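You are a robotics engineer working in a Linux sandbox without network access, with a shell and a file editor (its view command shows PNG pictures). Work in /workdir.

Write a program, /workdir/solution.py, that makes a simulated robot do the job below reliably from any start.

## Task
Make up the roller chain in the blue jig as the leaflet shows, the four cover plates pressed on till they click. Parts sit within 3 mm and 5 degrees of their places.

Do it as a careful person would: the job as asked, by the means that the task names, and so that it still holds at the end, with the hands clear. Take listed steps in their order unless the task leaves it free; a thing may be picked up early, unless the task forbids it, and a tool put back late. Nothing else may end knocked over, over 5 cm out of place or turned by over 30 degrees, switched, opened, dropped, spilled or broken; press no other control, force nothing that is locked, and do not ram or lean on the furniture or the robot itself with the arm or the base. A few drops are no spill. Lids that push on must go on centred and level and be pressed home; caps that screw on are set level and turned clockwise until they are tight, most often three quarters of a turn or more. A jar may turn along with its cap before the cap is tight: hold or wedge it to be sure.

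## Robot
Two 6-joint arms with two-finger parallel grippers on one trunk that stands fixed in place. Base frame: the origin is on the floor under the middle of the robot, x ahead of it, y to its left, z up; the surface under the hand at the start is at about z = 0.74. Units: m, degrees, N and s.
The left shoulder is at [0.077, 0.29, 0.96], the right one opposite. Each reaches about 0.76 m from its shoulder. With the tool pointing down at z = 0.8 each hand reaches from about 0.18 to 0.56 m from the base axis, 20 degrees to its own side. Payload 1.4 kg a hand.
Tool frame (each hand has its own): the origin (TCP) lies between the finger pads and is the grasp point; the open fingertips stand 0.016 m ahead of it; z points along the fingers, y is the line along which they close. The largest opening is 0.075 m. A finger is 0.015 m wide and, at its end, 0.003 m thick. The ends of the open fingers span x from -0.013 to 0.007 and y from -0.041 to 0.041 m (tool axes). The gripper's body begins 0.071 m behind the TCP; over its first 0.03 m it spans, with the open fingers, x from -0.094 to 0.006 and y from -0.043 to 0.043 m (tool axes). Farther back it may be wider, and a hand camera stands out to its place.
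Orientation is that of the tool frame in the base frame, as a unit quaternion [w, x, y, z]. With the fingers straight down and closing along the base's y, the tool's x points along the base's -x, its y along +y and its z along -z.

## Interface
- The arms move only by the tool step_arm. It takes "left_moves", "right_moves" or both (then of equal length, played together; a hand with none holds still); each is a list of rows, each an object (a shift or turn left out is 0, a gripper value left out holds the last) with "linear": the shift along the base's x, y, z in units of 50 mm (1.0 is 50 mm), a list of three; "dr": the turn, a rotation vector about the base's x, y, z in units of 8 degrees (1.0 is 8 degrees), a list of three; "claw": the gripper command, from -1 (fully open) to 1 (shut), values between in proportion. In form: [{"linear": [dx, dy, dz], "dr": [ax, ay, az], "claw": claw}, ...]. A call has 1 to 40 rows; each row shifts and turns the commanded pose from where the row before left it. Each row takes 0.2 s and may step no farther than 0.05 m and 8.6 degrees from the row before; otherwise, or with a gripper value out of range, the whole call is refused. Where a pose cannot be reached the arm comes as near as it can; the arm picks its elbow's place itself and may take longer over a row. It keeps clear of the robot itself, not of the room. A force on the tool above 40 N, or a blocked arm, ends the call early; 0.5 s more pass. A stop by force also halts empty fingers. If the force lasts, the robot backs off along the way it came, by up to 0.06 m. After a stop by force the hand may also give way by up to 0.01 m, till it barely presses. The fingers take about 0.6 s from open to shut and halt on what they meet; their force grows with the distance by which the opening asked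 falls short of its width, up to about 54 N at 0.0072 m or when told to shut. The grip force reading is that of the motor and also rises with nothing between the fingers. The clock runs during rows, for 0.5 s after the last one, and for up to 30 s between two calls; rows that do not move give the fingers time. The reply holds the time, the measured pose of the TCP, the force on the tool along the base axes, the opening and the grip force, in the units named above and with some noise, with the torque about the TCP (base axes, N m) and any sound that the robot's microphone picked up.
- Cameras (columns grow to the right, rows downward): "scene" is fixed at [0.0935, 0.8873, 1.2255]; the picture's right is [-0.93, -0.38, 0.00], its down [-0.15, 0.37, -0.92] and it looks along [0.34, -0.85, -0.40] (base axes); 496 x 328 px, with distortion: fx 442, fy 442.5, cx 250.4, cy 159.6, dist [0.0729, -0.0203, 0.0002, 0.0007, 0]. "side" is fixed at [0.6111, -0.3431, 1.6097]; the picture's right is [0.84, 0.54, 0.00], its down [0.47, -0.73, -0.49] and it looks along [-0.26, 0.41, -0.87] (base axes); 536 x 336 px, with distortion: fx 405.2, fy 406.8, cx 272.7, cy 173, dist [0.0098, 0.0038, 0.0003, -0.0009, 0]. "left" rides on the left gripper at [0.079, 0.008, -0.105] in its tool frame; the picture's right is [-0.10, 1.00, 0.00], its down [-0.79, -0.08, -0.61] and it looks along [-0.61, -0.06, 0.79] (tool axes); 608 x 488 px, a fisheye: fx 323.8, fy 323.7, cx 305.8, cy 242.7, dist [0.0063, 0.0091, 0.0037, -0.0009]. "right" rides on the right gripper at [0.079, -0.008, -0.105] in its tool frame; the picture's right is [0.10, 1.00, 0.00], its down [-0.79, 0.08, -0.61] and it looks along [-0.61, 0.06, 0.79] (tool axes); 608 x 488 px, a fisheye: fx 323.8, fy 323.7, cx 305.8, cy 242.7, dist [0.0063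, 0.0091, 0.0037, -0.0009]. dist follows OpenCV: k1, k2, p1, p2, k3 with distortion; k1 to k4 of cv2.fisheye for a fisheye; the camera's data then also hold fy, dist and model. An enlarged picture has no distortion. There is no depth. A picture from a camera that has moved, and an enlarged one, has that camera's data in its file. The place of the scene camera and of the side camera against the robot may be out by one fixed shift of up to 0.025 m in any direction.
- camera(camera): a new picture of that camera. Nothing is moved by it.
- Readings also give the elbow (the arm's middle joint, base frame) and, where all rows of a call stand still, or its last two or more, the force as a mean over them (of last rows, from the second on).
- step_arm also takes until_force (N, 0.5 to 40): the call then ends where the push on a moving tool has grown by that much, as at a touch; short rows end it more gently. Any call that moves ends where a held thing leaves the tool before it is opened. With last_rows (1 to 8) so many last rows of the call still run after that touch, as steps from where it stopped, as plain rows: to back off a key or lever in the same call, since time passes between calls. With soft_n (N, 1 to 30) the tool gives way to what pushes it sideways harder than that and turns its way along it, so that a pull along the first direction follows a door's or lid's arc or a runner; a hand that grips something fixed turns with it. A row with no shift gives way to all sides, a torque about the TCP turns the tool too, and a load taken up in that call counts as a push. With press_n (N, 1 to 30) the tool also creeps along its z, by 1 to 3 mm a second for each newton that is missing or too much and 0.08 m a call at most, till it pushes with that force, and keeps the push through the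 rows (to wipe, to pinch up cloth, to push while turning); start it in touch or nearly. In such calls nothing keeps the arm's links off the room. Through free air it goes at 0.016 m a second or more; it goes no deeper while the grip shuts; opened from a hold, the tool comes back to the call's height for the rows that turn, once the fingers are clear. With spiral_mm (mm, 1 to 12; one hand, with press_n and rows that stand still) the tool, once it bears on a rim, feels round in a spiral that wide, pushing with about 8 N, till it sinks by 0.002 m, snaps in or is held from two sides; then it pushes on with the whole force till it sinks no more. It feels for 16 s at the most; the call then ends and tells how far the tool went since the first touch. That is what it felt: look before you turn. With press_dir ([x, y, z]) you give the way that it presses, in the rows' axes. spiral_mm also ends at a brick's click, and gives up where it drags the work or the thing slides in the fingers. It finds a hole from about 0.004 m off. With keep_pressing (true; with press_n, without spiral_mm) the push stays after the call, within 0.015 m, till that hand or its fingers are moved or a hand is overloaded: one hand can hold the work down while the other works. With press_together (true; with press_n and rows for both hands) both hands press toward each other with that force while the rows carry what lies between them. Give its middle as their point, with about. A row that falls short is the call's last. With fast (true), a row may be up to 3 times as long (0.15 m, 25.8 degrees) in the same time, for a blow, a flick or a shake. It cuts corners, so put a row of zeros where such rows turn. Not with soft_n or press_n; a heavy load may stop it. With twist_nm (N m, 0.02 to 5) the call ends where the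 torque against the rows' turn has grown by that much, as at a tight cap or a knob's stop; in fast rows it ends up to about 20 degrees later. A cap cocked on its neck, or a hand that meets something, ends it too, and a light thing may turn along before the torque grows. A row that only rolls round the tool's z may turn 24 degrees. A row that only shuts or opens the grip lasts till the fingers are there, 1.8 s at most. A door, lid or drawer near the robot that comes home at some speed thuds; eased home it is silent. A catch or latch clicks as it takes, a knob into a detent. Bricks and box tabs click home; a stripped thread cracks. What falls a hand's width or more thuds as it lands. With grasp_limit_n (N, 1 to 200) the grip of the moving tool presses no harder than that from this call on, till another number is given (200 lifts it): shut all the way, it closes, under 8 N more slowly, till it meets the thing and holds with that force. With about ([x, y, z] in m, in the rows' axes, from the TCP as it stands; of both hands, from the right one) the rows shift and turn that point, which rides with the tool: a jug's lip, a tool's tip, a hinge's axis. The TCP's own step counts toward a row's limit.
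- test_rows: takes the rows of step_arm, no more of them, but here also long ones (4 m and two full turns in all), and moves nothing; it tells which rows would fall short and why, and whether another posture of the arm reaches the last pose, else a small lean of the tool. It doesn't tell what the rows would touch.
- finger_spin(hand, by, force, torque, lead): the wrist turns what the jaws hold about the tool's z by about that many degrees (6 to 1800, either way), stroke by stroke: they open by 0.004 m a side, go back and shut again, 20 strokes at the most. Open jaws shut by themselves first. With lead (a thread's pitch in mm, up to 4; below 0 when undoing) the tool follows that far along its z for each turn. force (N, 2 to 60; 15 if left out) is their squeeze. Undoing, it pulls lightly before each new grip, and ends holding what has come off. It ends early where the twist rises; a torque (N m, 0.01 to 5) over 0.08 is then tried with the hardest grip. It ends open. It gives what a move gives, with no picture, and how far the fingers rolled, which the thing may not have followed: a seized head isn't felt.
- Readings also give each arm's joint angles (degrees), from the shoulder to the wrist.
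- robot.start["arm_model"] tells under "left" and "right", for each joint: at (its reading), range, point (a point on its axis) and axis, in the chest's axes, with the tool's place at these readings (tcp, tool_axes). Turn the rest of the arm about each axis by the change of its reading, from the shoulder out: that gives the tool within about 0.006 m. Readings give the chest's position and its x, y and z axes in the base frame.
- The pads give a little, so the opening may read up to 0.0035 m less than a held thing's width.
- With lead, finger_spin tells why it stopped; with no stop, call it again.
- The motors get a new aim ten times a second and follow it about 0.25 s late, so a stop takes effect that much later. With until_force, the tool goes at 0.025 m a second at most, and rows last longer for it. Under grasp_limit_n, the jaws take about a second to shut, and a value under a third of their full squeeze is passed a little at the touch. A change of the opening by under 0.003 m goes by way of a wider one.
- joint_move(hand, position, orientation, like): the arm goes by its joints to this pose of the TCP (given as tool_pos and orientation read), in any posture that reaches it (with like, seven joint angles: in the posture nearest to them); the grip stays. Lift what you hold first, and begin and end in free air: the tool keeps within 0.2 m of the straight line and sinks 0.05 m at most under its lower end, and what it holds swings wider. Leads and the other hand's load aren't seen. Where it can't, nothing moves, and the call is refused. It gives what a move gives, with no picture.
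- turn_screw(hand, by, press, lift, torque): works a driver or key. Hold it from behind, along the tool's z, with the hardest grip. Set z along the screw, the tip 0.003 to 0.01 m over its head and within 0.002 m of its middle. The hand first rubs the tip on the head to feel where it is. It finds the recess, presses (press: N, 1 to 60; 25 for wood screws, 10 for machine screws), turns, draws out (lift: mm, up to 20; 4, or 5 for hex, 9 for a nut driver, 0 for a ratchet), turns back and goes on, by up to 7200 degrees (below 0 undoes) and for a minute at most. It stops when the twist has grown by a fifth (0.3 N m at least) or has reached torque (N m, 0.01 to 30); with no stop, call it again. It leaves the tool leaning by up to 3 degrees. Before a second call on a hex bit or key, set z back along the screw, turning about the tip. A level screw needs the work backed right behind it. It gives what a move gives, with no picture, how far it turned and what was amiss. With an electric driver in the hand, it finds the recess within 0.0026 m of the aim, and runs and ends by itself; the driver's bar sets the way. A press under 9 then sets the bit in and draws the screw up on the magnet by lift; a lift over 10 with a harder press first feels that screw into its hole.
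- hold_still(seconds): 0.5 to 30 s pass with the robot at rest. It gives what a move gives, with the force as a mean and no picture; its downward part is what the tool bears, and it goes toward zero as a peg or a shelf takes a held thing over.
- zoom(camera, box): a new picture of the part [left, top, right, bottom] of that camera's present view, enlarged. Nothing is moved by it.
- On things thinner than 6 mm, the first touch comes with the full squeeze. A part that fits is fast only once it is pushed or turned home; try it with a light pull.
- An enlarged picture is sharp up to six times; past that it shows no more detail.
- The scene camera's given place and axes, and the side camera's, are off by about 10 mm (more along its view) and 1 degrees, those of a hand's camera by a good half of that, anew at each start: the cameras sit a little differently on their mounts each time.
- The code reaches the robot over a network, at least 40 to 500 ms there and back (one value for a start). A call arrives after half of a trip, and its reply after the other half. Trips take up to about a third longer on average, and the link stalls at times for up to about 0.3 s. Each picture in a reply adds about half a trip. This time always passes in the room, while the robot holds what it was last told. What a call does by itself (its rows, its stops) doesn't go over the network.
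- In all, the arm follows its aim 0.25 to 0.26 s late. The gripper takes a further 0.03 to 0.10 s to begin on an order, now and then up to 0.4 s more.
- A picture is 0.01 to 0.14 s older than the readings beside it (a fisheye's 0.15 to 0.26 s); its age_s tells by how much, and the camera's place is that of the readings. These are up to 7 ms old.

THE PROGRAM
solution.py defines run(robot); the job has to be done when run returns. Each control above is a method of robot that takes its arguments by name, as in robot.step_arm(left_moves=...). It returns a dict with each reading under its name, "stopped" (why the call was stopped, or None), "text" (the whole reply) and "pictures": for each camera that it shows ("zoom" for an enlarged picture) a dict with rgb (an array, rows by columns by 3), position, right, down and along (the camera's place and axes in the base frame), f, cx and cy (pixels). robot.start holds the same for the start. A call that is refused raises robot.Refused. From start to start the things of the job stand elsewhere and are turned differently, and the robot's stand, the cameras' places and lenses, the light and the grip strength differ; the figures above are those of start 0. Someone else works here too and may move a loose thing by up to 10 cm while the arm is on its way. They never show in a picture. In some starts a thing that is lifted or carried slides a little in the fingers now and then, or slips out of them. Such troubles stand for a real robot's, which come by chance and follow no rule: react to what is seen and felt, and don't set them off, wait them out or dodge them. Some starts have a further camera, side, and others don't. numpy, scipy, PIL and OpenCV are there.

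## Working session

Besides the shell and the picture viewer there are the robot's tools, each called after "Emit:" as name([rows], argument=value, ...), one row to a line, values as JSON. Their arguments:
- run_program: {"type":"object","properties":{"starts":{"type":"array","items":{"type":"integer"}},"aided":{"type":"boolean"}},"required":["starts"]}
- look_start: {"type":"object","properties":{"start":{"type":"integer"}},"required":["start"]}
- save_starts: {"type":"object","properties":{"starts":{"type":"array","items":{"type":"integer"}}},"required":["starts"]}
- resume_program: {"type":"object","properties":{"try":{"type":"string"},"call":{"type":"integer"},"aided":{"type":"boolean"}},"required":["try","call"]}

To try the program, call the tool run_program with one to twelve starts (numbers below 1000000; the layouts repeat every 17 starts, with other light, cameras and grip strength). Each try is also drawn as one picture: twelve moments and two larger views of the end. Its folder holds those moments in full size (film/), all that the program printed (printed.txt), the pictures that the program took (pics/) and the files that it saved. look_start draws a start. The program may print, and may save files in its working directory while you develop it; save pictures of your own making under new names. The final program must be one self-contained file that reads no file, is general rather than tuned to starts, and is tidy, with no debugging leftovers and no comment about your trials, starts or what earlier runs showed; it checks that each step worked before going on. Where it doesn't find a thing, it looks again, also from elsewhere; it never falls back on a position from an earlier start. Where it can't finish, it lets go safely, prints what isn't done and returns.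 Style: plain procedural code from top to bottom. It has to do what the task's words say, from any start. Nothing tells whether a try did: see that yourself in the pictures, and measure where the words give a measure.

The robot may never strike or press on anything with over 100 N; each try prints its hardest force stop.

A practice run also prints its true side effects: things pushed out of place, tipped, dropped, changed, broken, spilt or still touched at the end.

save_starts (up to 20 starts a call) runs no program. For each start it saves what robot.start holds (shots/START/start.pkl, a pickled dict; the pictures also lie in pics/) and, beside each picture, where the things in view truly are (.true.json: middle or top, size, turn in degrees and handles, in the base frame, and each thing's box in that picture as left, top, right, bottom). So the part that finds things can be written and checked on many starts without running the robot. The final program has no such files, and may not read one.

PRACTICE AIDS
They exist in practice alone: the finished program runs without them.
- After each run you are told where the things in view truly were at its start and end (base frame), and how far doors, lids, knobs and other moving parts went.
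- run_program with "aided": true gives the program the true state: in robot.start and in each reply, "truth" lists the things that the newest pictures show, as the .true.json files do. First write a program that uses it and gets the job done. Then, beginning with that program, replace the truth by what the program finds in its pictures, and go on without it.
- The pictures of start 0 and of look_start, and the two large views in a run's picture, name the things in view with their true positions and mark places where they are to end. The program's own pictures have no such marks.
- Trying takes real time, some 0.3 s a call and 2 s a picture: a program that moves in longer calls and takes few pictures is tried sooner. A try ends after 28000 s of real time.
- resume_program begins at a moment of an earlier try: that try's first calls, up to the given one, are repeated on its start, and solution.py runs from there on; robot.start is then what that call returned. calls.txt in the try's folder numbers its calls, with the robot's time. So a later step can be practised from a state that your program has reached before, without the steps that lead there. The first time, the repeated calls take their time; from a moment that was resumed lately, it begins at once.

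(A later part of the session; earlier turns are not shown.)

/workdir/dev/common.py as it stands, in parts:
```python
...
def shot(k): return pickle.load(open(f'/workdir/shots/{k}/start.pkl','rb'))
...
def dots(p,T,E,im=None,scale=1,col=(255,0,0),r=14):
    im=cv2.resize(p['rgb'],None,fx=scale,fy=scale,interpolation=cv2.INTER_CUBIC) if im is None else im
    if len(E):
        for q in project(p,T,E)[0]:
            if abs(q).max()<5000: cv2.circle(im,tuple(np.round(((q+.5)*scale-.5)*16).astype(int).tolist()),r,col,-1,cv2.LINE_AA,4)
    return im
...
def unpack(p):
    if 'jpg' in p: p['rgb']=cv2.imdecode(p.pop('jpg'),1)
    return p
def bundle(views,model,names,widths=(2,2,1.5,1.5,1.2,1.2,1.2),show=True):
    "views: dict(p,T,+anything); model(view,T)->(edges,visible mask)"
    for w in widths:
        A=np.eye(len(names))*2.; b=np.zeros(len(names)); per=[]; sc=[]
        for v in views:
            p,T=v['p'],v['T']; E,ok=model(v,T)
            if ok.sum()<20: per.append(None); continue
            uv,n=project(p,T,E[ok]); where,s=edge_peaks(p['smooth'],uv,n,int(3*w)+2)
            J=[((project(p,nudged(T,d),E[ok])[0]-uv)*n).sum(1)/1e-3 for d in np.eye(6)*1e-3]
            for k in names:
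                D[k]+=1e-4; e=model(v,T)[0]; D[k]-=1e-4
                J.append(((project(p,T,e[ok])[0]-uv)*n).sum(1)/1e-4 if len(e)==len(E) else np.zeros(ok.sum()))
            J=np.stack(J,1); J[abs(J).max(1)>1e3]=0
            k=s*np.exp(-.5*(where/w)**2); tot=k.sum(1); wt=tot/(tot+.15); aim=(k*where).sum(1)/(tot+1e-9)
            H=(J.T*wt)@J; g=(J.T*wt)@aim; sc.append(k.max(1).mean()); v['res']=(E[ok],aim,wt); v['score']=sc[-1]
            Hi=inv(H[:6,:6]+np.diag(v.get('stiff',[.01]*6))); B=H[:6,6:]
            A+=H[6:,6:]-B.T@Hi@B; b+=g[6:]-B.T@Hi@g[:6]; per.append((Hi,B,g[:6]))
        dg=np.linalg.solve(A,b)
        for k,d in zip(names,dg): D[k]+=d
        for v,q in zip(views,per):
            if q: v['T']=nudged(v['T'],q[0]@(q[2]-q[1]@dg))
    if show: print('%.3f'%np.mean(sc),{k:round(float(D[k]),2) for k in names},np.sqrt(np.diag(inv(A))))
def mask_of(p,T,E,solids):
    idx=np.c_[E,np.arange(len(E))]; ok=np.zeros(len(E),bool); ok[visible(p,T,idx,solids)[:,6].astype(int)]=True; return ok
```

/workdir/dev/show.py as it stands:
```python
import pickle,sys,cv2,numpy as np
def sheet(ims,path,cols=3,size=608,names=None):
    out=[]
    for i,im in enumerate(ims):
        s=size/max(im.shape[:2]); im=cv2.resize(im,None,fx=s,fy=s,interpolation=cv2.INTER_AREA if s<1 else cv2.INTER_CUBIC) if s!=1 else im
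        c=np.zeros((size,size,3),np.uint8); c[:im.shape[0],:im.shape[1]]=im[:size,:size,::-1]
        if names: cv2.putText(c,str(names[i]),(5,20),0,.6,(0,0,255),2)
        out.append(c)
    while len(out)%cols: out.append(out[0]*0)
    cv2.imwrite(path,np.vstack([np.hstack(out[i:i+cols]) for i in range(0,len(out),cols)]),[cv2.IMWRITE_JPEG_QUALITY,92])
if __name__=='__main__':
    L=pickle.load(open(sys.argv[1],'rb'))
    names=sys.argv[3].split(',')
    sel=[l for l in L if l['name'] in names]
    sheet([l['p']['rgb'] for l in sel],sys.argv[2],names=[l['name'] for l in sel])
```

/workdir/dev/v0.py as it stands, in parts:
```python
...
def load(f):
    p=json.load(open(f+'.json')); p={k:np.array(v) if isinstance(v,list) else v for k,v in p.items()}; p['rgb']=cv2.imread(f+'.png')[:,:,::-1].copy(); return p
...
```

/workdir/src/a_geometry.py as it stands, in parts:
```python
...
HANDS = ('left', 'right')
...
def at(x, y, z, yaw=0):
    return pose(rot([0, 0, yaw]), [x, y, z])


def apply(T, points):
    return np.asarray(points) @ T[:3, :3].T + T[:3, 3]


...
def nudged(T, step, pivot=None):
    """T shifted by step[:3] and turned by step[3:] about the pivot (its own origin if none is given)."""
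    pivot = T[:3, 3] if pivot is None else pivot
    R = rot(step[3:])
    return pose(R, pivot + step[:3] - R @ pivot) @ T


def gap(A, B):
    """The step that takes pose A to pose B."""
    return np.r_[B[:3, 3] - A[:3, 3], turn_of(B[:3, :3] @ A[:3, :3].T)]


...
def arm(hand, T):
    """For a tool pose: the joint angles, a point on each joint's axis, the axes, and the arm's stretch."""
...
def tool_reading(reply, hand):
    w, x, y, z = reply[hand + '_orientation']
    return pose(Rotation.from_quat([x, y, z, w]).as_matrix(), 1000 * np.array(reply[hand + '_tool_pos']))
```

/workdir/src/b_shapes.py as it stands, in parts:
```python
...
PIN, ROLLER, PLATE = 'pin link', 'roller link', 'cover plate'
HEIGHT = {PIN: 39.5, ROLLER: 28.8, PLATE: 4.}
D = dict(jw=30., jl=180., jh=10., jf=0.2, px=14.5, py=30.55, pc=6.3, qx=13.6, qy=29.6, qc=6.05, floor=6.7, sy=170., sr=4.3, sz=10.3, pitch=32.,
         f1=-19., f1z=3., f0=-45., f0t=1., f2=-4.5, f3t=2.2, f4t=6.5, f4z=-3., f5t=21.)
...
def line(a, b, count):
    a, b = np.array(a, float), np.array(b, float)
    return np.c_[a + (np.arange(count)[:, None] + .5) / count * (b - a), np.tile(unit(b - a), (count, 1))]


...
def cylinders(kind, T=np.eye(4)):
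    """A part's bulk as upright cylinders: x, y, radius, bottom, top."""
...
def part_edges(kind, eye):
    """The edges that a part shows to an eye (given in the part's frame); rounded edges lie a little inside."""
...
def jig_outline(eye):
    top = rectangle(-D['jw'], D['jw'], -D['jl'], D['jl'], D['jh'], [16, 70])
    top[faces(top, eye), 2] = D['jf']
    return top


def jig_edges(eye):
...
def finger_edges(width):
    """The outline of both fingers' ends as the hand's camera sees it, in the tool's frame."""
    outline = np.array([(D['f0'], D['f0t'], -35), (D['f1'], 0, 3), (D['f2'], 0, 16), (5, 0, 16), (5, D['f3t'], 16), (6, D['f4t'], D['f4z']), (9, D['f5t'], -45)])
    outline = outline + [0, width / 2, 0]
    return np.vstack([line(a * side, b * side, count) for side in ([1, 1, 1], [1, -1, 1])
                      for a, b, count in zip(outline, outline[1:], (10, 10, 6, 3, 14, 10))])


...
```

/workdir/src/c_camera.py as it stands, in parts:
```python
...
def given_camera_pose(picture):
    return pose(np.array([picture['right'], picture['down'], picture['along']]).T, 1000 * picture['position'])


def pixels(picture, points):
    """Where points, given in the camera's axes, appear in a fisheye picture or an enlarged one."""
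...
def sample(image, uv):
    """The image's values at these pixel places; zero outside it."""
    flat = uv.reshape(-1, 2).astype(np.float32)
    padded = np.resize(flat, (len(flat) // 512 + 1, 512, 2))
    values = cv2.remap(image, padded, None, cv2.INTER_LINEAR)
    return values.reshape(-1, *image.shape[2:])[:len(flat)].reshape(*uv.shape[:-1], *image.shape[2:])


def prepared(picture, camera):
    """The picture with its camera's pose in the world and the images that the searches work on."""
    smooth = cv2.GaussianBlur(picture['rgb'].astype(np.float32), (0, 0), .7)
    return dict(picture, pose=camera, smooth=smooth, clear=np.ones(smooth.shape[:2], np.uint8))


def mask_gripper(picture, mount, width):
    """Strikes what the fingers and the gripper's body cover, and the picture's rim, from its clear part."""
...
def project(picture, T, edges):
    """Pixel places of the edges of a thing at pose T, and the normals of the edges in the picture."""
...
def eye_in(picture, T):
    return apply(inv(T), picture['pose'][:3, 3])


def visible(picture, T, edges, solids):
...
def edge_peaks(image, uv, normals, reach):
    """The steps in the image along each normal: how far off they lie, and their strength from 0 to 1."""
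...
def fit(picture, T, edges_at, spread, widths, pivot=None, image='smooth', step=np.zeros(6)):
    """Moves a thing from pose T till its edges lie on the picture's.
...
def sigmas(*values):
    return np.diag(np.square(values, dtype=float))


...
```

Emit:
run_program(starts=[2,17,6,14], aided=true)

```text
start 2: the program ran to its end; ended at 104 s after 87 calls; force stops 0; side effects: none; picture: runs/009_start2/film.png
truly, at the start (base frame, m): pin link middle [0.461, 0.048, 0.76], turned 100.0 degrees; pin link middle [0.384, 0.357, 0.76], turned 55.0 degrees; pin link middle [0.628, 0.318, 0.76], turned 173.0 degrees; pin link middle [0.526, 0.279, 0.76], turned -65.0 degrees; roller link middle [0.534, 0.367, 0.754], turned -90.0 degrees; roller link middle [0.596, 0.149, 0.754], turned -81.0 degrees; roller link middle [0.431, -0.029, 0.754], turned 17.0 degrees; roller link middle [0.449, 0.265, 0.754], turned 104.0 degrees; roller link middle [0.597, -0.031, 0.754], turned 159.0 degrees; cover plate middle [0.427, -0.179, 0.757], turned -77.0 degrees; cover plate middle [0.484, -0.168, 0.757], turned -82.0 degrees; cover plate middle [0.541, -0.157, 0.757], turned -78.0 degrees; cover plate middle [0.598, -0.147, 0.757], turned -76.0 degrees; cover plate rest middle [0.512, -0.163, 0.747], turned 11.0 degrees; small thread die middle [0.44, 0.46, 0.745], turned -102.0 degrees; largest thread die middle [0.535, 0.455, 0.749], turned -80.0 degrees
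truly, at the end (base frame, m): pin link middle [0.461, 0.048, 0.76], turned 100.0 degrees; pin link middle [0.384, 0.357, 0.76], turned 55.0 degrees; pin link middle [0.628, 0.318, 0.76], turned 173.0 degrees; pin link middle [0.526, 0.279, 0.76], turned -65.0 degrees; roller link middle [0.534, 0.367, 0.754], turned -90.0 degrees; roller link middle [0.596, 0.149, 0.754], turned -81.0 degrees; roller link middle [0.431, -0.029, 0.754], turned 17.0 degrees; roller link middle [0.449, 0.265, 0.754], turned 104.0 degrees; roller link middle [0.597, -0.031, 0.754], turned 159.0 degrees; cover plate middle [0.427, -0.179, 0.757], turned -77.0 degrees; cover plate middle [0.484, -0.168, 0.757], turned -82.0 degrees; cover plate middle [0.541, -0.157, 0.757], turned -78.0 degrees; cover plate middle [0.598, -0.147, 0.757], turned -76.0 degrees; small thread die middle [0.44, 0.46, 0.745], turned -102.0 degrees; large thread die middle [0.465, 0.535, 0.747], turned -91.0 degrees; largest thread die middle [0.535, 0.455, 0.749], turned -80.0 degrees

start 17: the program ran to its end; ended at 99 s after 87 calls; force stops 0; side effects: none; picture: runs/009_start17/film.png
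truly, at the start (base frame, m): pin link middle [0.571, 0.271, 0.76], turned -156.0 degrees; pin link middle [0.356, 0.375, 0.76], turned -24.0 degrees; pin link middle [0.605, 0.411, 0.76], turned -31.0 degrees; pin link middle [0.354, 0.152, 0.76], turned 24.0 degrees; roller link middle [0.37, 0.26, 0.754], turned 175.0 degrees; roller link middle [0.537, 0.171, 0.754], turned 125.0 degrees; roller link middle [0.306, -0.047, 0.754], turned 116.0 degrees; roller link middle [0.363, 0.049, 0.754], turned -6.0 degrees; roller link middle [0.558, 0.083, 0.754], turned -116.0 degrees; cover plate middle [0.373, -0.175, 0.757], turned -77.0 degrees; cover plate middle [0.43, -0.163, 0.757], turned -82.0 degrees; cover plate middle [0.487, -0.152, 0.757], turned -78.0 degrees; cover plate middle [0.544, -0.14, 0.757], turned -76.0 degrees; cover plate rest middle [0.459, -0.157, 0.747], turned 11.0 degrees; leaflet middle [0.679, -0.019, 0.887], turned -91.0 degrees; small thread die middle [0.39, 0.46, 0.745], turned -102.0 degrees
truly, at the end (base frame, m): pin link middle [0.571, 0.271, 0.76], turned -156.0 degrees; pin link middle [0.356, 0.375, 0.76], turned -24.0 degrees; pin link middle [0.605, 0.411, 0.76], turned -31.0 degrees; pin link middle [0.354, 0.152, 0.76], turned 24.0 degrees; roller link middle [0.37, 0.26, 0.754], turned 175.0 degrees; roller link middle [0.537, 0.171, 0.754], turned 125.0 degrees; roller link middle [0.306, -0.047, 0.754], turned 116.0 degrees; roller link middle [0.363, 0.049, 0.754], turned -6.0 degrees; roller link middle [0.558, 0.083, 0.754], turned -116.0 degrees; cover plate middle [0.373, -0.175, 0.757], turned -77.0 degrees; cover plate middle [0.43, -0.163, 0.757], turned -82.0 degrees; cover plate middle [0.487,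 -0.152, 0.757], turned -78.0 degrees; cover plate middle [0.544, -0.14, 0.757], turned -76.0 degrees; small thread die middle [0.39, 0.46, 0.745], turned -102.0 degrees; largest thread die middle [0.485, 0.455, 0.749], turned -80.0 degrees; large thread die middle [0.415, 0.535, 0.747], turned -91.0 degrees

start 6: the program ran to its end; ended at 101 s after 87 calls; force stops 0; side effects: none; picture: runs/009_start6/film.png
truly, at the start (base frame, m): pin link middle [0.664, 0.078, 0.76], turned -95.0 degrees; pin link middle [0.463, 0.375, 0.76], turned -70.0 degrees; pin link middle [0.518, 0.115, 0.76], turned -153.0 degrees; pin link middle [0.395, 0.269, 0.76], turned -94.0 degrees; roller link middle [0.545, 0.255, 0.754], turned 171.0 degrees; roller link middle [0.463, 0.212, 0.754], turned -69.0 degrees; roller link middle [0.436, 0.039, 0.754], turned 158.0 degrees; roller link middle [0.687, -0.204, 0.754], turned 177.0 degrees; roller link middle [0.503, -0.074, 0.754], turned 139.0 degrees; cover plate middle [0.427, -0.215, 0.757], turned -83.0 degrees; cover plate middle [0.485, -0.21, 0.757], turned -88.0 degrees; cover plate middle [0.543, -0.205, 0.757], turned -84.0 degrees; cover plate middle [0.6, -0.2, 0.757], turned -82.0 degrees; cover plate rest middle [0.514, -0.207, 0.747], turned 5.0 degrees; small thread die middle [0.49, 0.46, 0.745], turned -102.0 degrees
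truly, at the end (base frame, m): pin link middle [0.664, 0.078, 0.76], turned -95.0 degrees; pin link middle [0.463, 0.375, 0.76], turned -70.0 degrees; pin link middle [0.518, 0.115, 0.76], turned -153.0 degrees; pin link middle [0.395, 0.269, 0.76], turned -94.0 degrees; roller link middle [0.545, 0.255, 0.754], turned 171.0 degrees; roller link middle [0.463, 0.212, 0.754], turned -69.0 degrees; roller link middle [0.436, 0.039, 0.754], turned 158.0 degrees; roller link middle [0.687, -0.204, 0.754], turned 177.0 degrees; roller link middle [0.503, -0.074, 0.754], turned 139.0 degrees; cover plate middle [0.427, -0.215, 0.757], turned -83.0 degrees; cover plate middle [0.485, -0.21, 0.757], turned -88.0 degrees; cover plate middle [0.543, -0.205, 0.757], turned -84.0 degrees; cover plate middle [0.6, -0.2, 0.757], turned -82.0 degrees; small thread die middle [0.49, 0.46, 0.745], turned -102.0 degrees; cover plate rest middle [0.514, -0.207, 0.747], turned 5.0 degrees; large thread die middle [0.515, 0.535, 0.747], turned -91.0 degrees

start 14: the program ran to its end; ended at 101 s after 87 calls; force stops 0; side effects: none; picture: runs/009_start14/film.png
truly, at the start (base frame, m): pin link middle [0.41, 0.256, 0.76], turned -104.0 degrees; pin link middle [0.326, 0.192, 0.76], turned -160.0 degrees; pin link middle [0.339, -0.153, 0.76], turned 171.0 degrees; pin link middle [0.542, 0.122, 0.76], turned -85.0 degrees; roller link middle [0.396, -0.06, 0.754], turned -89.0 degrees; roller link middle [0.563, -0.191, 0.754], turned 98.0 degrees; roller link middle [0.559, -0.002, 0.754], turned 175.0 degrees; roller link middle [0.549, -0.087, 0.754], turned -44.0 degrees; roller link middle [0.423, -0.214, 0.754], turned -105.0 degrees; cover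 plate middle [0.38, -0.316, 0.757], turned -91.0 degrees; cover plate middle [0.438, -0.319, 0.757], turned -96.0 degrees; cover plate middle [0.495, -0.322, 0.757], turned -92.0 degrees; cover plate middle [0.553, -0.325, 0.757], turned -90.0 degrees; small thread die middle [0.39, 0.36, 0.745], turned -102.0 degrees; largest thread die middle [0.485, 0.355, 0.749], turned -80.0 degrees; cover plate rest middle [0.467, -0.321, 0.747], turned -3.0 degrees
truly, at the end (base frame, m): pin link middle [0.41, 0.256, 0.76], turned -104.0 degrees; pin link middle [0.326, 0.192, 0.76], turned -160.0 degrees; pin link middle [0.339, -0.153, 0.76], turned 171.0 degrees; pin link middle [0.542, 0.122, 0.76], turned -85.0 degrees; roller link middle [0.396, -0.06, 0.754], turned -89.0 degrees; roller link middle [0.563, -0.191, 0.754], turned 98.0 degrees; roller link middle [0.559, -0.002, 0.754], turned 175.0 degrees; roller link middle [0.549, -0.087, 0.754], turned -44.0 degrees; roller link middle [0.423, -0.214, 0.754], turned -105.0 degrees; cover plate middle [0.38, -0.316, 0.757], turned -91.0 degrees; cover plate middle [0.438, -0.319, 0.757], turned -96.0 degrees; cover plate middle [0.495, -0.322, 0.757], turned -92.0 degrees; cover plate middle [0.553, -0.325, 0.757], turned -90.0 degrees; small thread die middle [0.39, 0.36, 0.745], turned -102.0 degrees; large thread die middle [0.415, 0.435, 0.747], turned -91.0 degrees; cover plate rest middle [0.467, -0.321, 0.747], turned -3.0 degrees
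```

```bash
cd /workdir; cat > src/d_calibration.py <<'EOF'


# ---------------------------------------------------------------- where the hands truly are
# The readings are some degrees off. Each hand keeps an estimate of its errors (six joint offsets, four sags under
# the arm's weight, the place of its base against the jig, the seat of its tool), which each sight of the jig improves.

ERROR_SIZES = np.r_[[2.] * 6, [1.] * 4, 20, 20, 8, .5, .5, 4, [1.5] * 3, [.6] * 3]
UNEXPLAINED = sigmas(1., 1., 1., .25, .25, .25)
TABLE_IN_BASE = 740.


def new_hand(name, start):
    reading, picture = tool_reading(start, name), start['pictures'][name]
    mount = inv(reading) @ given_camera_pose(picture)
    return dict(name=name, command=reading, reading=reading, width=1000 * start[name + '_gripper_width'],
                given_mount=mount, mount=mount, lens=picture, origin=at(0, 0, -TABLE_IN_BASE),
                errors=np.zeros(len(ERROR_SIZES)), spread=sigmas(*ERROR_SIZES))


def true_tool(hand, reading, errors=None):
    """The tool's pose in the world when the arm gives this reading."""
    errors = hand['errors'] if errors is None else errors
    _, points, axes, _ = arm(hand['name'], reading)
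    centres = np.array([points[1:3].mean(0), points[2:4].mean(0), points[4], apply(reading, [-30, 0, -80])])
    angles = errors[:6].copy()
    for i, usual in zip((1, 2, 3, 4), (1000, 500, 150, 70)):
        lever = [1.5, 1., .8, .8][i - 1:] @ (centres[i - 1:] - points[i])
        angles[i] += errors[5 + i] * (lever[0] * axes[i, 1] - lever[1] * axes[i, 0]) / usual
    T = reading @ nudged(np.eye(4), errors[16:])
    for i in reversed(range(6)):
        T = nudged(T, np.r_[0, 0, 0, angles[i] * axes[i]], points[i])
    return nudged(hand['origin'] @ T, errors[10:16], np.zeros(3))


def reading_for(hand, T):
    """The reading at which the tool is truly at T."""
    reading = inv(hand['origin']) @ T
    for _ in range(4):
        reading = reading @ inv(true_tool(hand, reading)) @ T
    return reading


def hand_picture(hand, raw):
    """A picture of the hand's camera, placed in the world."""
    reading = given_camera_pose(raw) @ inv(hand['given_mount'])
    picture = prepared(dict(raw, reading=reading), true_tool(hand, reading) @ hand['mount'])
    mask_gripper(picture, hand['mount'], hand['width'])
    return picture


def fit_mount(hand, raw):
    """Finds the fingers in a picture, and so the camera's true place on the hand."""
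    picture, edges = prepared(raw, hand['given_mount']), finger_edges(hand['width'])
    picture['dark'] = np.minimum(picture['smooth'], 130)
    tries = [fit(picture, np.eye(4), lambda T: edges, sigmas(5, 5, 5, .5, .5, .5), (5, 3, 2, 1.5, 1, 1), image='dark',
                 step=np.r_[hand['given_mount'][:3, :2] @ [across, down], 0, 0, 0])
             for across in (-5, 0, 5) for down in (-5, 0, 5)]
    best = max(tries, key=lambda result: result['score'])
    if best['score'] > .5:
        hand['mount'] = inv(best['pose']) @ hand['given_mount']
    return best


def blueness(picture):
    red, green, blue = np.moveaxis(picture['smooth'], -1, 0)
    return 200 * np.clip(((blue - red) / (blue + red + 20) - .12) / .2, 0, 1) * (blue > 1.1 * green)


def place_jig_roughly(hand, picture):
    """Sets the hand's world on the blue bar that the picture shows; False if it shows none."""
    x, y = np.meshgrid(np.arange(-900, 900, 3.), np.arange(-900, 900, 3.))
    in_camera = apply(inv(picture['pose']), np.stack([x, y, 0 * x + 7], -1))
    blue = (sample(blueness(picture), pixels(picture, in_camera)) > 100) & (in_camera[..., 2] > 10)
    count, labels = cv2.connectedComponents(cv2.morphologyEx(blue.astype(np.uint8), cv2.MORPH_CLOSE, np.ones((5, 5))))
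    for label in range(1, count):
        middle, size, angle = cv2.minAreaRect(np.c_[x[labels == label], y[labels == label]].astype(np.float32))
        if 300 < max(size) < 440 and 40 < min(size) < 100:
            yaw = (angle + (90 if size[0] > size[1] else 0) + 90) % 180 - 90
            hand['origin'] = inv(at(*middle, 0, yaw)) @ hand['origin']
            return True
    return False


def bulk_of(things):
    return np.vstack([np.zeros((0, 5))] + [cylinders(thing['kind'], thing['pose']) for thing in things])


def sight_jig(hand, picture, things):
    """Fits the jig, with the parts that lie in it, and improves the hand's errors by it.

    Gives the jig's pose as this picture shows it (the picture's own pose is improved too), or None."""
    def camera(errors):
        return true_tool(hand, picture['reading'], errors) @ hand['mount']

    def outline_at(T):
        return visible(picture, T, jig_outline(eye_in(picture, T)), solids)

    def edges_at(T):
        edges = [jig_edges(eye_in(picture, T))]
        for thing in (thing for thing in things if thing['placed']):
            own = part_edges(thing['kind'], eye_in(picture, T @ thing['pose']))
            own = np.c_[apply(thing['pose'], own[:, :3]), own[:, 3:] @ thing['pose'][:3, :3].T]
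            edges.append(own[own[:, 2] > JIG_TOP])
        return visible(dict(picture, pose=inv(T) @ picture['pose']), np.eye(4), np.vstack(edges), solids)

    solids, picture['blue'] = bulk_of(things), blueness(picture)
    for _ in range(3):
        picture['pose'] = camera(hand['errors'])
        pivot = apply(picture['pose'], [0, 0, 130])
        lever = at(*pivot)
        slopes = np.stack([gap(lever, camera(hand['errors'] + d) @ inv(picture['pose']) @ lever) / .01
                           for d in .01 * np.eye(len(ERROR_SIZES))], 1)
        expected = slopes @ hand['spread'] @ slopes.T + UNEXPLAINED
        rough = fit(picture, np.eye(4), outline_at, expected, (12, 8, 5, 3), pivot, 'blue')
        fine = max((fit(picture, np.eye(4), edges_at, expected, (4, 3, 2, 1.5, 1, 1), pivot, step=step)
                    for step in (rough['step'], np.zeros(6))), key=lambda result: result['score'])
        picture['fine'] = fine
        if fine['score'] < .4 or fine['count'] < 80:
            return None
        gain = hand['spread'] @ slopes.T @ inv(expected)
        hand['errors'] = hand['errors'] - gain @ fine['step']
        if norm(fine['step'] * [1, 1, 1, 4, 4, 4]) < 8:
            break
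    hand['spread'] = hand['spread'] + gain @ (fine['spread'] - expected) @ gain.T
    in_camera = inv(picture['pose']) @ fine['pose']
    picture['pose'] = camera(hand['errors'])
    return picture['pose'] @ in_camera
EOF
sed -i "s/^HEIGHT = {PIN: 39.5/JIG_TOP = 10.\nHEIGHT = {PIN: 39.5/" src/b_shapes.py
cat > dev/an5.py <<'EOF'
exec(open('/workdir/dev/common.py').read())
V=[]; ims=[]
for run in ('2','17','6','14'):
  L=pickle.load(open(f'/workdir/runs/009_start{run}/log.pkl','rb'))
  for l in L: unpack(l['p'])
  for h in HANDS:
    Lh=[l for l in L if l['h']==h]; S=dict(Lh[0]['r'],pictures={h:Lh[0]['p']}); hand=new_hand(h,S); ms=[]
    for l in Lh[:4]+[l for l in Lh if l['name']=='fingers']:
        hand['width']=l['r'][h+'_gripper_width']*1000; r=fit_mount(hand,l['p']); ms.append(r); print(run,h,l['name'],'%.2f'%r['score'],r['step'])
        if r['score']>.4: V.append(dict(p=prepared(l['p'],hand['given_mount']),T=r['pose'],w=hand['width'],key=(run,h),name=l['name']))
        if run=='2' and h=='left' and len(ms)>1: ims.append(dots(prepared(l['p'],hand['given_mount']),r['pose'],finger_edges(hand['width'])))
sheet(ims,'/workdir/dev/a.jpg',cols=3,size=600)
def model(v,T):
    E=finger_edges(v['w']); return E,mask_of(v['p'],T,E,[])
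for v in V: v['stiff']=[.01]*3+[1e3]*3
bundle([v for v in V if v['name']=='fingers'],model,['f0','f1','f2','f3t','f4t','f4z','f5t'],widths=(3,3,2,2,2,1.5,1.5,1.5))
for v in V:
    if v['name']=='fingers': print(v['key'],round(v['w']),'%.2f'%v['score'],gap(np.eye(4),v['T']))
EOF
python3 dev/an5.py | tail -62
```

```text
2 right fingers 0.43 [ 2.02 -3.10  1.72 -0.06  0.28  0.09]
2 right fingers 0.51 [ 1.28 -2.81  2.45 -0.10  0.01 -0.28]
2 right fingers 0.39 [-0.04 -2.83 -2.86 -0.17  0.06  0.41]
17 left start 0.58 [  3.20  -1.11 -14.33  -0.14   0.10   0.00]
17 left survey 0.63 [  2.98  -1.11 -15.40  -0.30   0.70   0.01]
17 left survey 0.54 [  2.22  -1.22 -15.59   0.17   0.86  -0.13]
17 left survey 0.60 [  3.32  -1.05 -14.29   0.03  -0.04  -0.01]
17 left fingers 0.34 [-7.58  3.14  2.67 -0.12  0.17 -0.02]
17 left fingers 0.47 [  3.51  -0.97 -14.03  -0.24  -0.07  -0.03]
17 left fingers 0.33 [-3.10 -3.31 -3.48 -0.56 -0.03  0.66]
17 right start 0.67 [ 0.85  0.17 -6.42  0.26  0.14 -0.08]
17 right survey 0.63 [ 0.43  0.14 -6.49  0.08  0.26 -0.05]
17 right survey 0.57 [-1.52  0.29 -8.05  0.14  0.26  0.01]
17 right survey 0.67 [ 0.74  0.33 -6.16  0.13  0.26  0.06]
17 right fingers 0.40 [ 0.70  0.46 -5.77  0.12  0.34 -0.08]
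17 right fingers 0.50 [ 1.28  0.44 -6.74 -0.09 -0.01 -0.00]
17 right fingers 0.49 [-4.36  1.47 -6.79 -0.41  0.20 -0.45]
6 left start 0.63 [ -5.31  -4.96 -10.80   0.49  -0.08  -0.36]
6 left survey 0.68 [ -5.65  -5.07 -10.90   0.47   0.10  -0.42]
6 left survey 0.65 [ -5.82  -5.16 -10.82   0.33   0.11  -0.40]
6 left survey 0.67 [ -5.69  -4.97 -11.12   0.32   0.12  -0.26]
6 left fingers 0.52 [ -5.77  -4.79 -10.51   0.46   0.22  -0.34]
6 left fingers 0.35 [-1.78 -5.00 -5.89  0.51  0.24 -0.39]
6 left fingers 0.27 [ 1.74 -7.43 -0.46  0.55  0.18 -0.35]
6 right start 0.60 [ 0.62  2.89 -1.30  0.21  0.06 -0.09]
6 right survey 0.62 [ 0.67  2.82 -2.06  0.15  0.31 -0.22]
6 right survey 0.55 [-1.43  2.78 -3.65  0.38  0.43 -0.19]
6 right survey 0.57 [ 0.56  2.95 -1.61  0.06  0.17 -0.13]
6 right fingers 0.43 [ 0.78  3.07 -1.25  0.05  0.26 -0.21]
6 right fingers 0.56 [ 0.81  3.04 -1.67  0.28  0.15 -0.19]
6 right fingers 0.36 [-4.65  4.78 -1.97 -0.68  0.17 -0.98]
14 left start 0.59 [ 4.89 -5.37 -2.93 -0.42  0.64  0.07]
14 left survey 0.59 [ 4.22 -5.47 -3.27 -0.14  0.61  0.04]
14 left survey 0.55 [ 2.80 -5.37 -3.19  0.24 -0.03 -0.01]
14 left survey 0.57 [ 4.46 -5.45 -3.72 -0.31  0.60  0.02]
14 left fingers 0.53 [ 5.39 -5.13 -1.55  0.14  0.27  0.06]
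14 left fingers 0.56 [ 6.07 -4.92 -2.60  0.40 -0.05  0.05]
14 left fingers 0.33 [-1.33 -6.56 -0.20  1.42  0.03  0.31]
14 right start 0.58 [-12.89  -4.46   4.18   0.34   0.01  -0.26]
14 right survey 0.68 [-9.82 -4.63  5.42  0.22 -0.08 -0.38]
14 right survey 0.62 [-10.34  -4.45   5.67   0.24   0.24  -0.24]
14 right survey 0.54 [-12.26  -4.38   3.93   0.34   0.53  -0.26]
14 right fingers 0.55 [-10.26  -4.20   6.78   0.50   0.05  -0.31]
14 right fingers 0.54 [-9.53 -4.31  5.33  0.49  0.22 -0.30]
14 right fingers 0.43 [-7.79 -4.50 -5.72  0.26 -0.26 -0.28]
0.754 {'f0': -45.69, 'f1': -17.74, 'f2': -5.74, 'f3t': 2.82, 'f4t': 6.03, 'f4z': -5.57, 'f5t': 21.08} [ 0.17  0.15  0.20  0.03  0.05  0.18  0.05]
('2', 'left') 75 0.91 [-1.58 -0.60 -3.50 -0.21  0.23  0.26]
('2', 'left') 38 0.78 [-1.68 -0.65 -3.19 -0.11 -0.13  0.24]
('2', 'left') 0 0.68 [  0.59  -0.63 -12.44   0.12   0.23   0.04]
('2', 'right') 75 0.75 [ 2.00 -3.10  1.86 -0.07  0.33  0.13]
('2', 'right') 38 0.64 [ 2.12 -3.04  2.17 -0.17  0.03 -0.16]
('17', 'left') 38 0.75 [  3.41  -0.96 -13.71  -0.15  -0.14  -0.17]
('17', 'right') 38 0.66 [ 1.08  0.48 -6.31 -0.07 -0.03  0.05]
('17', 'right') 0 0.65 [  2.05   0.70 -14.58  -0.49   0.20  -0.69]
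('6', 'left') 75 0.89 [ -5.86  -4.87 -10.20   0.44   0.25  -0.35]
('6', 'right') 75 0.73 [ 0.57  3.07 -1.14  0.08  0.31 -0.25]
('6', 'right') 38 0.77 [ 0.58  3.11 -1.04  0.28  0.09 -0.19]
('14', 'left') 75 0.85 [ 5.16 -5.14 -1.06  0.23  0.35  0.02]
('14', 'left') 38 0.79 [ 5.73 -4.98 -1.77  0.42 -0.12  0.08]
('14', 'right') 75 0.81 [-10.50  -4.23   7.03   0.49   0.07  -0.31]
('14', 'right') 38 0.73 [-9.70 -4.35  5.57  0.49  0.20 -0.34]
('14', 'right') 0 0.67 [ -3.18  -4.69 -10.50   0.21  -0.20  -0.28]
```

View /workdir/dev/a.jpg

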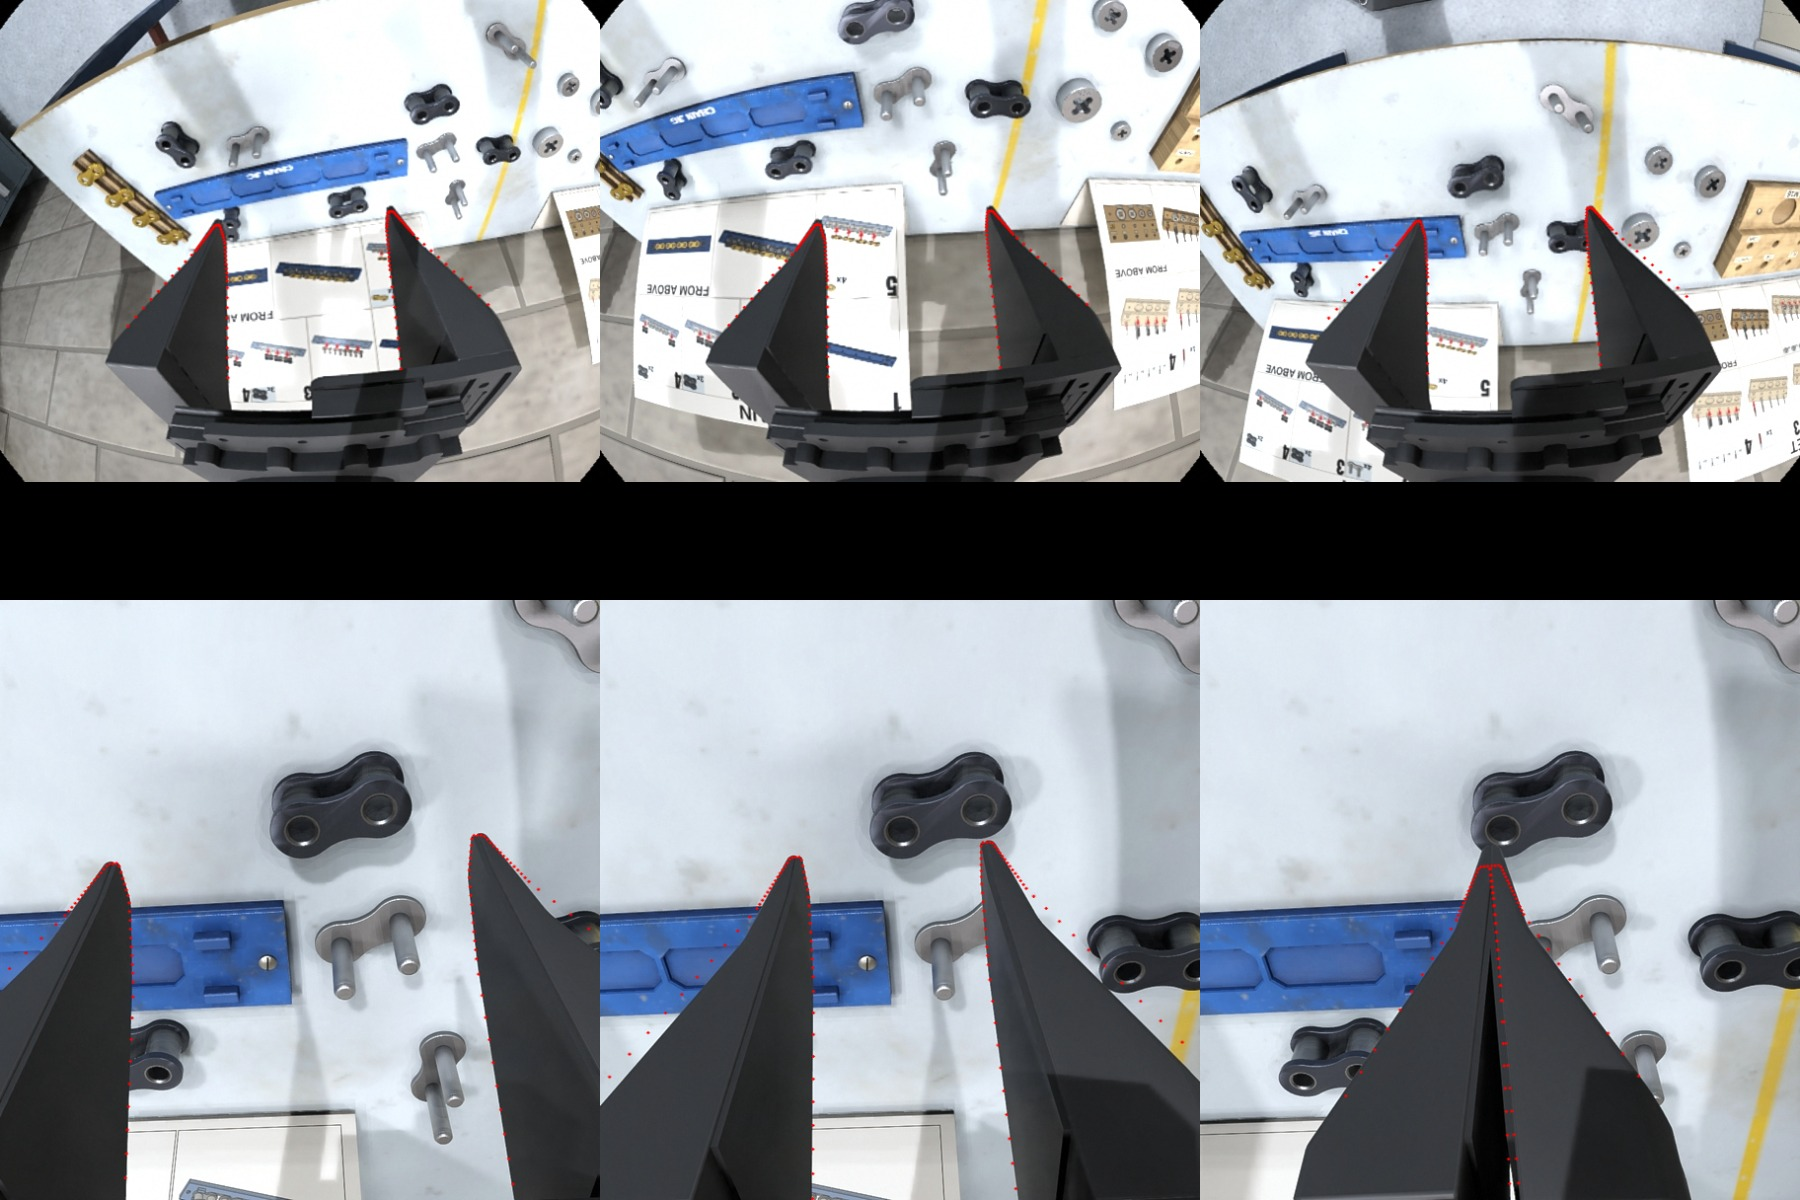

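```bash
cd /workdir; python3 - <<'EOF'
s=open('/workdir/dev/common.py').read()
a=s.index("def bundle"); b=s.index("def mask_of")
s=s[:a]+'''def bundle(views,model,names,widths=(2,2,1.5,1.5,1.2,1.2,1.2),show=True,damp=2.):
    for w in widths:
        A=np.eye(len(names))*damp; b=np.zeros(len(names)); G={}; sc=[]
        for i,v in enumerate(views):
            p,T=v['p'],v['T']; E,ok=model(v,T); v['score']=0
            if ok.sum()<20: continue
            uv,n=project(p,T,E[ok]); where,s=edge_peaks(p['smooth'],uv,n,int(3*w)+2)
            J=[((project(p,nudged(T,d),E[ok])[0]-uv)*n).sum(1)/1e-3 for d in np.eye(6)*1e-3]
            for k in names:
                D[k]+=1e-4; e=model(v,T)[0]; D[k]-=1e-4
                J.append(((project(p,T,e[ok])[0]-uv)*n).sum(1)/1e-4 if len(e)==len(E) else np.zeros(ok.sum()))
            J=np.stack(J,1); J[abs(J).max(1)>1e3]=0
            k=s*np.exp(-.5*(where/w)**2); tot=k.sum(1); wt=tot/(tot+.15); aim=(k*where).sum(1)/(tot+1e-9)
            sc.append(k.max(1).mean()); v['res']=(E[ok],aim,wt); v['score']=sc[-1]
            g=G.setdefault(v.get('key',i),[0,0,[]]); g[0]=g[0]+(J.T*wt)@J; g[1]=g[1]+(J.T*wt)@aim; g[2].append(v)
        for g in G.values():
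            H=g[0]; Hi=inv(H[:6,:6]+np.diag(g[2][0].get('stiff',[.01]*6))); B=H[:6,6:]
            A+=H[6:,6:]-B.T@Hi@B; b+=g[1][6:]-B.T@Hi@g[1][:6]; g+=[Hi,B]
        dg=np.linalg.solve(A,b)
        for k,d in zip(names,dg): D[k]+=d
        for H,g,vs,Hi,B in G.values():
            for v in vs: v['T']=nudged(v['T'],Hi@(g[:6]-B@dg))
    if show: print('%.3f'%np.mean(sc),{k:round(float(D[k]),2) for k in names},np.sqrt(np.diag(inv(A))))
'''+s[b:]
open('/workdir/dev/common.py','w').write(s)
EOF
cat > dev/an5.py <<'EOF'
exec(open('/workdir/dev/common.py').read())
V=[]
D.update(a0=-45.7,a1=-27,a2=-17.7,a3=-5.7,t0=1.,t1=0.2,t2=0.,b0=1.8,b1=2.9,b2=4.,b3=5.9,b4=11.5,b5=20.,x1=4.,x2=4.,x3=4.,x4=5.,x5=7.)
def finger_edges(width):
    o=np.array([(D['a0'],D['t0'],-35),(D['a1'],D['t1'],-10),(D['a2'],D['t2'],3),(D['a3'],0,16),(5,0,16),(5,D['b0'],16),(D['x1'],D['b1'],10),(D['x2'],D['b2'],3),(D['x3'],D['b3'],-6),(D['x4'],D['b4'],-22),(D['x5'],D['b5'],-45)])+[0,width/2,0]
    return np.vstack([line(a*s,b*s,c) for s in ([1,1,1],[1,-1,1]) for a,b,c in zip(o,o[1:],(6,6,8,6,3,5,5,5,6,6))])
for run in ('2','17','6','14'):
  L=pickle.load(open(f'/workdir/runs/009_start{run}/log.pkl','rb'))
  for h in HANDS:
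    Lh=[l for l in L if l['h']==h]; S=dict(Lh[0]['r'],pictures={h:unpack(Lh[0]['p'])}); hand=new_hand(h,S); T=fit_mount(hand,S['pictures'][h])['pose']
    for l in Lh:
        if l['name']=='fingers': V.append(dict(p=prepared(unpack(l['p']),hand['given_mount']),T=T,w=l['r'][h+'_gripper_width']*1000,key=(run,h),stiff=[.01]*3+[30]*3))
def model(v,T):
    E=finger_edges(v['w']); ok=mask_of(v['p'],T,E,[])
    if v['w']<5: ok&=abs(E[:,1])>1.2
    return E,ok
N=['a0','a1','a2','a3','t0','t1','t2','b0','b1','b2','b3','b4','b5','x1','x2','x3','x4','x5']
bundle(V,model,N,widths=(8,8,6,6,4,4,3,3,2,2,2,1.5,1.5,1.5,1.5,1.2,1.2,1.2),damp=5)
for i in range(0,len(V),3): print(V[i]['key'],[round(v['score'],2) for v in V[i:i+3]],gap(np.eye(4),V[i]['T']))
sheet([dots(v['p'],v['T'],finger_edges(v['w'])) for v in V[3:6]],'/workdir/dev/a.jpg',cols=3,size=608)
R=[]
for k in range(17):
  S=shot(k)
  for h in HANDS:
    hand=new_hand(h,S); r=fit_mount(hand,S['pictures'][h]); R.append(np.r_[r['score'],r['step']])
R=np.array(R); print(R[:,0]); print(R.mean(0),R.std(0),abs(R).max(0))
EOF
python3 dev/an5.py | tail -62
```

```text
0.686 {'a0': -47.29, 'a1': -28.57, 'a2': -16.77, 'a3': -5.88, 't0': 1.51, 't1': 0.64, 't2': -0.14, 'b0': 2.57, 'b1': 2.08, 'b2': 3.6, 'b3': 4.94, 'b4': 8.58, 'b5': 17.97, 'x1': 7.57, 'x2': 7.34, 'x3': 7.23, 'x4': 9.11, 'x5': 10.46} [ 0.30  0.28  0.25  0.18  0.06  0.05  0.04  0.04  0.03  0.05  0.05  0.06  0.11  0.06  0.10  0.08  0.10  0.16]
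('2', 'left') [np.float64(0.85), np.float64(0.77), np.float64(0.65)] [-1.66 -0.53 -3.43 -0.10  0.59  0.39]
('2', 'right') [np.float64(0.68), np.float64(0.67), np.float64(0.62)] [ 1.90 -3.06  1.75 -0.04  1.07  0.18]
('17', 'left') [np.float64(0.79), np.float64(0.69), np.float64(0.65)] [  3.17  -0.74 -13.43   0.40   0.03   0.28]
('17', 'right') [np.float64(0.65), np.float64(0.63), np.float64(0.63)] [ 0.63  0.39 -5.91 -0.02  1.17 -0.10]
('6', 'left') [np.float64(0.8), np.float64(0.7), np.float64(0.62)] [ -5.85  -4.77 -10.14   0.46   0.42  -0.14]
('6', 'right') [np.float64(0.67), np.float64(0.73), np.float64(0.61)] [ 0.45  2.94 -1.32  0.12  1.21 -0.53]
('14', 'left') [np.float64(0.81), np.float64(0.68), np.float64(0.51)] [ 5.12 -4.76 -1.39  0.85  1.49  0.82]
('14', 'right') [np.float64(0.77), np.float64(0.64), np.float64(0.65)] [-10.36  -4.44   6.52   0.19   1.31  -0.68]
[ 0.77  0.84  0.80  0.73  0.76  0.79  0.76  0.86  0.81  0.79  0.84  0.80  0.76  0.70  0.84  0.80  0.84  0.82  0.83  0.83  0.84  0.85  0.82  0.80  0.83  0.80  0.84  0.74  0.83  0.80  0.81  0.78  0.83
  0.84]
[ 0.81  1.73 -0.79 -3.42  0.00  0.73  0.01] [ 0.04  4.36  3.22  4.78  0.25  0.19  0.19] [  0.86  10.51   6.53  17.17   0.79   1.07   0.44]
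```

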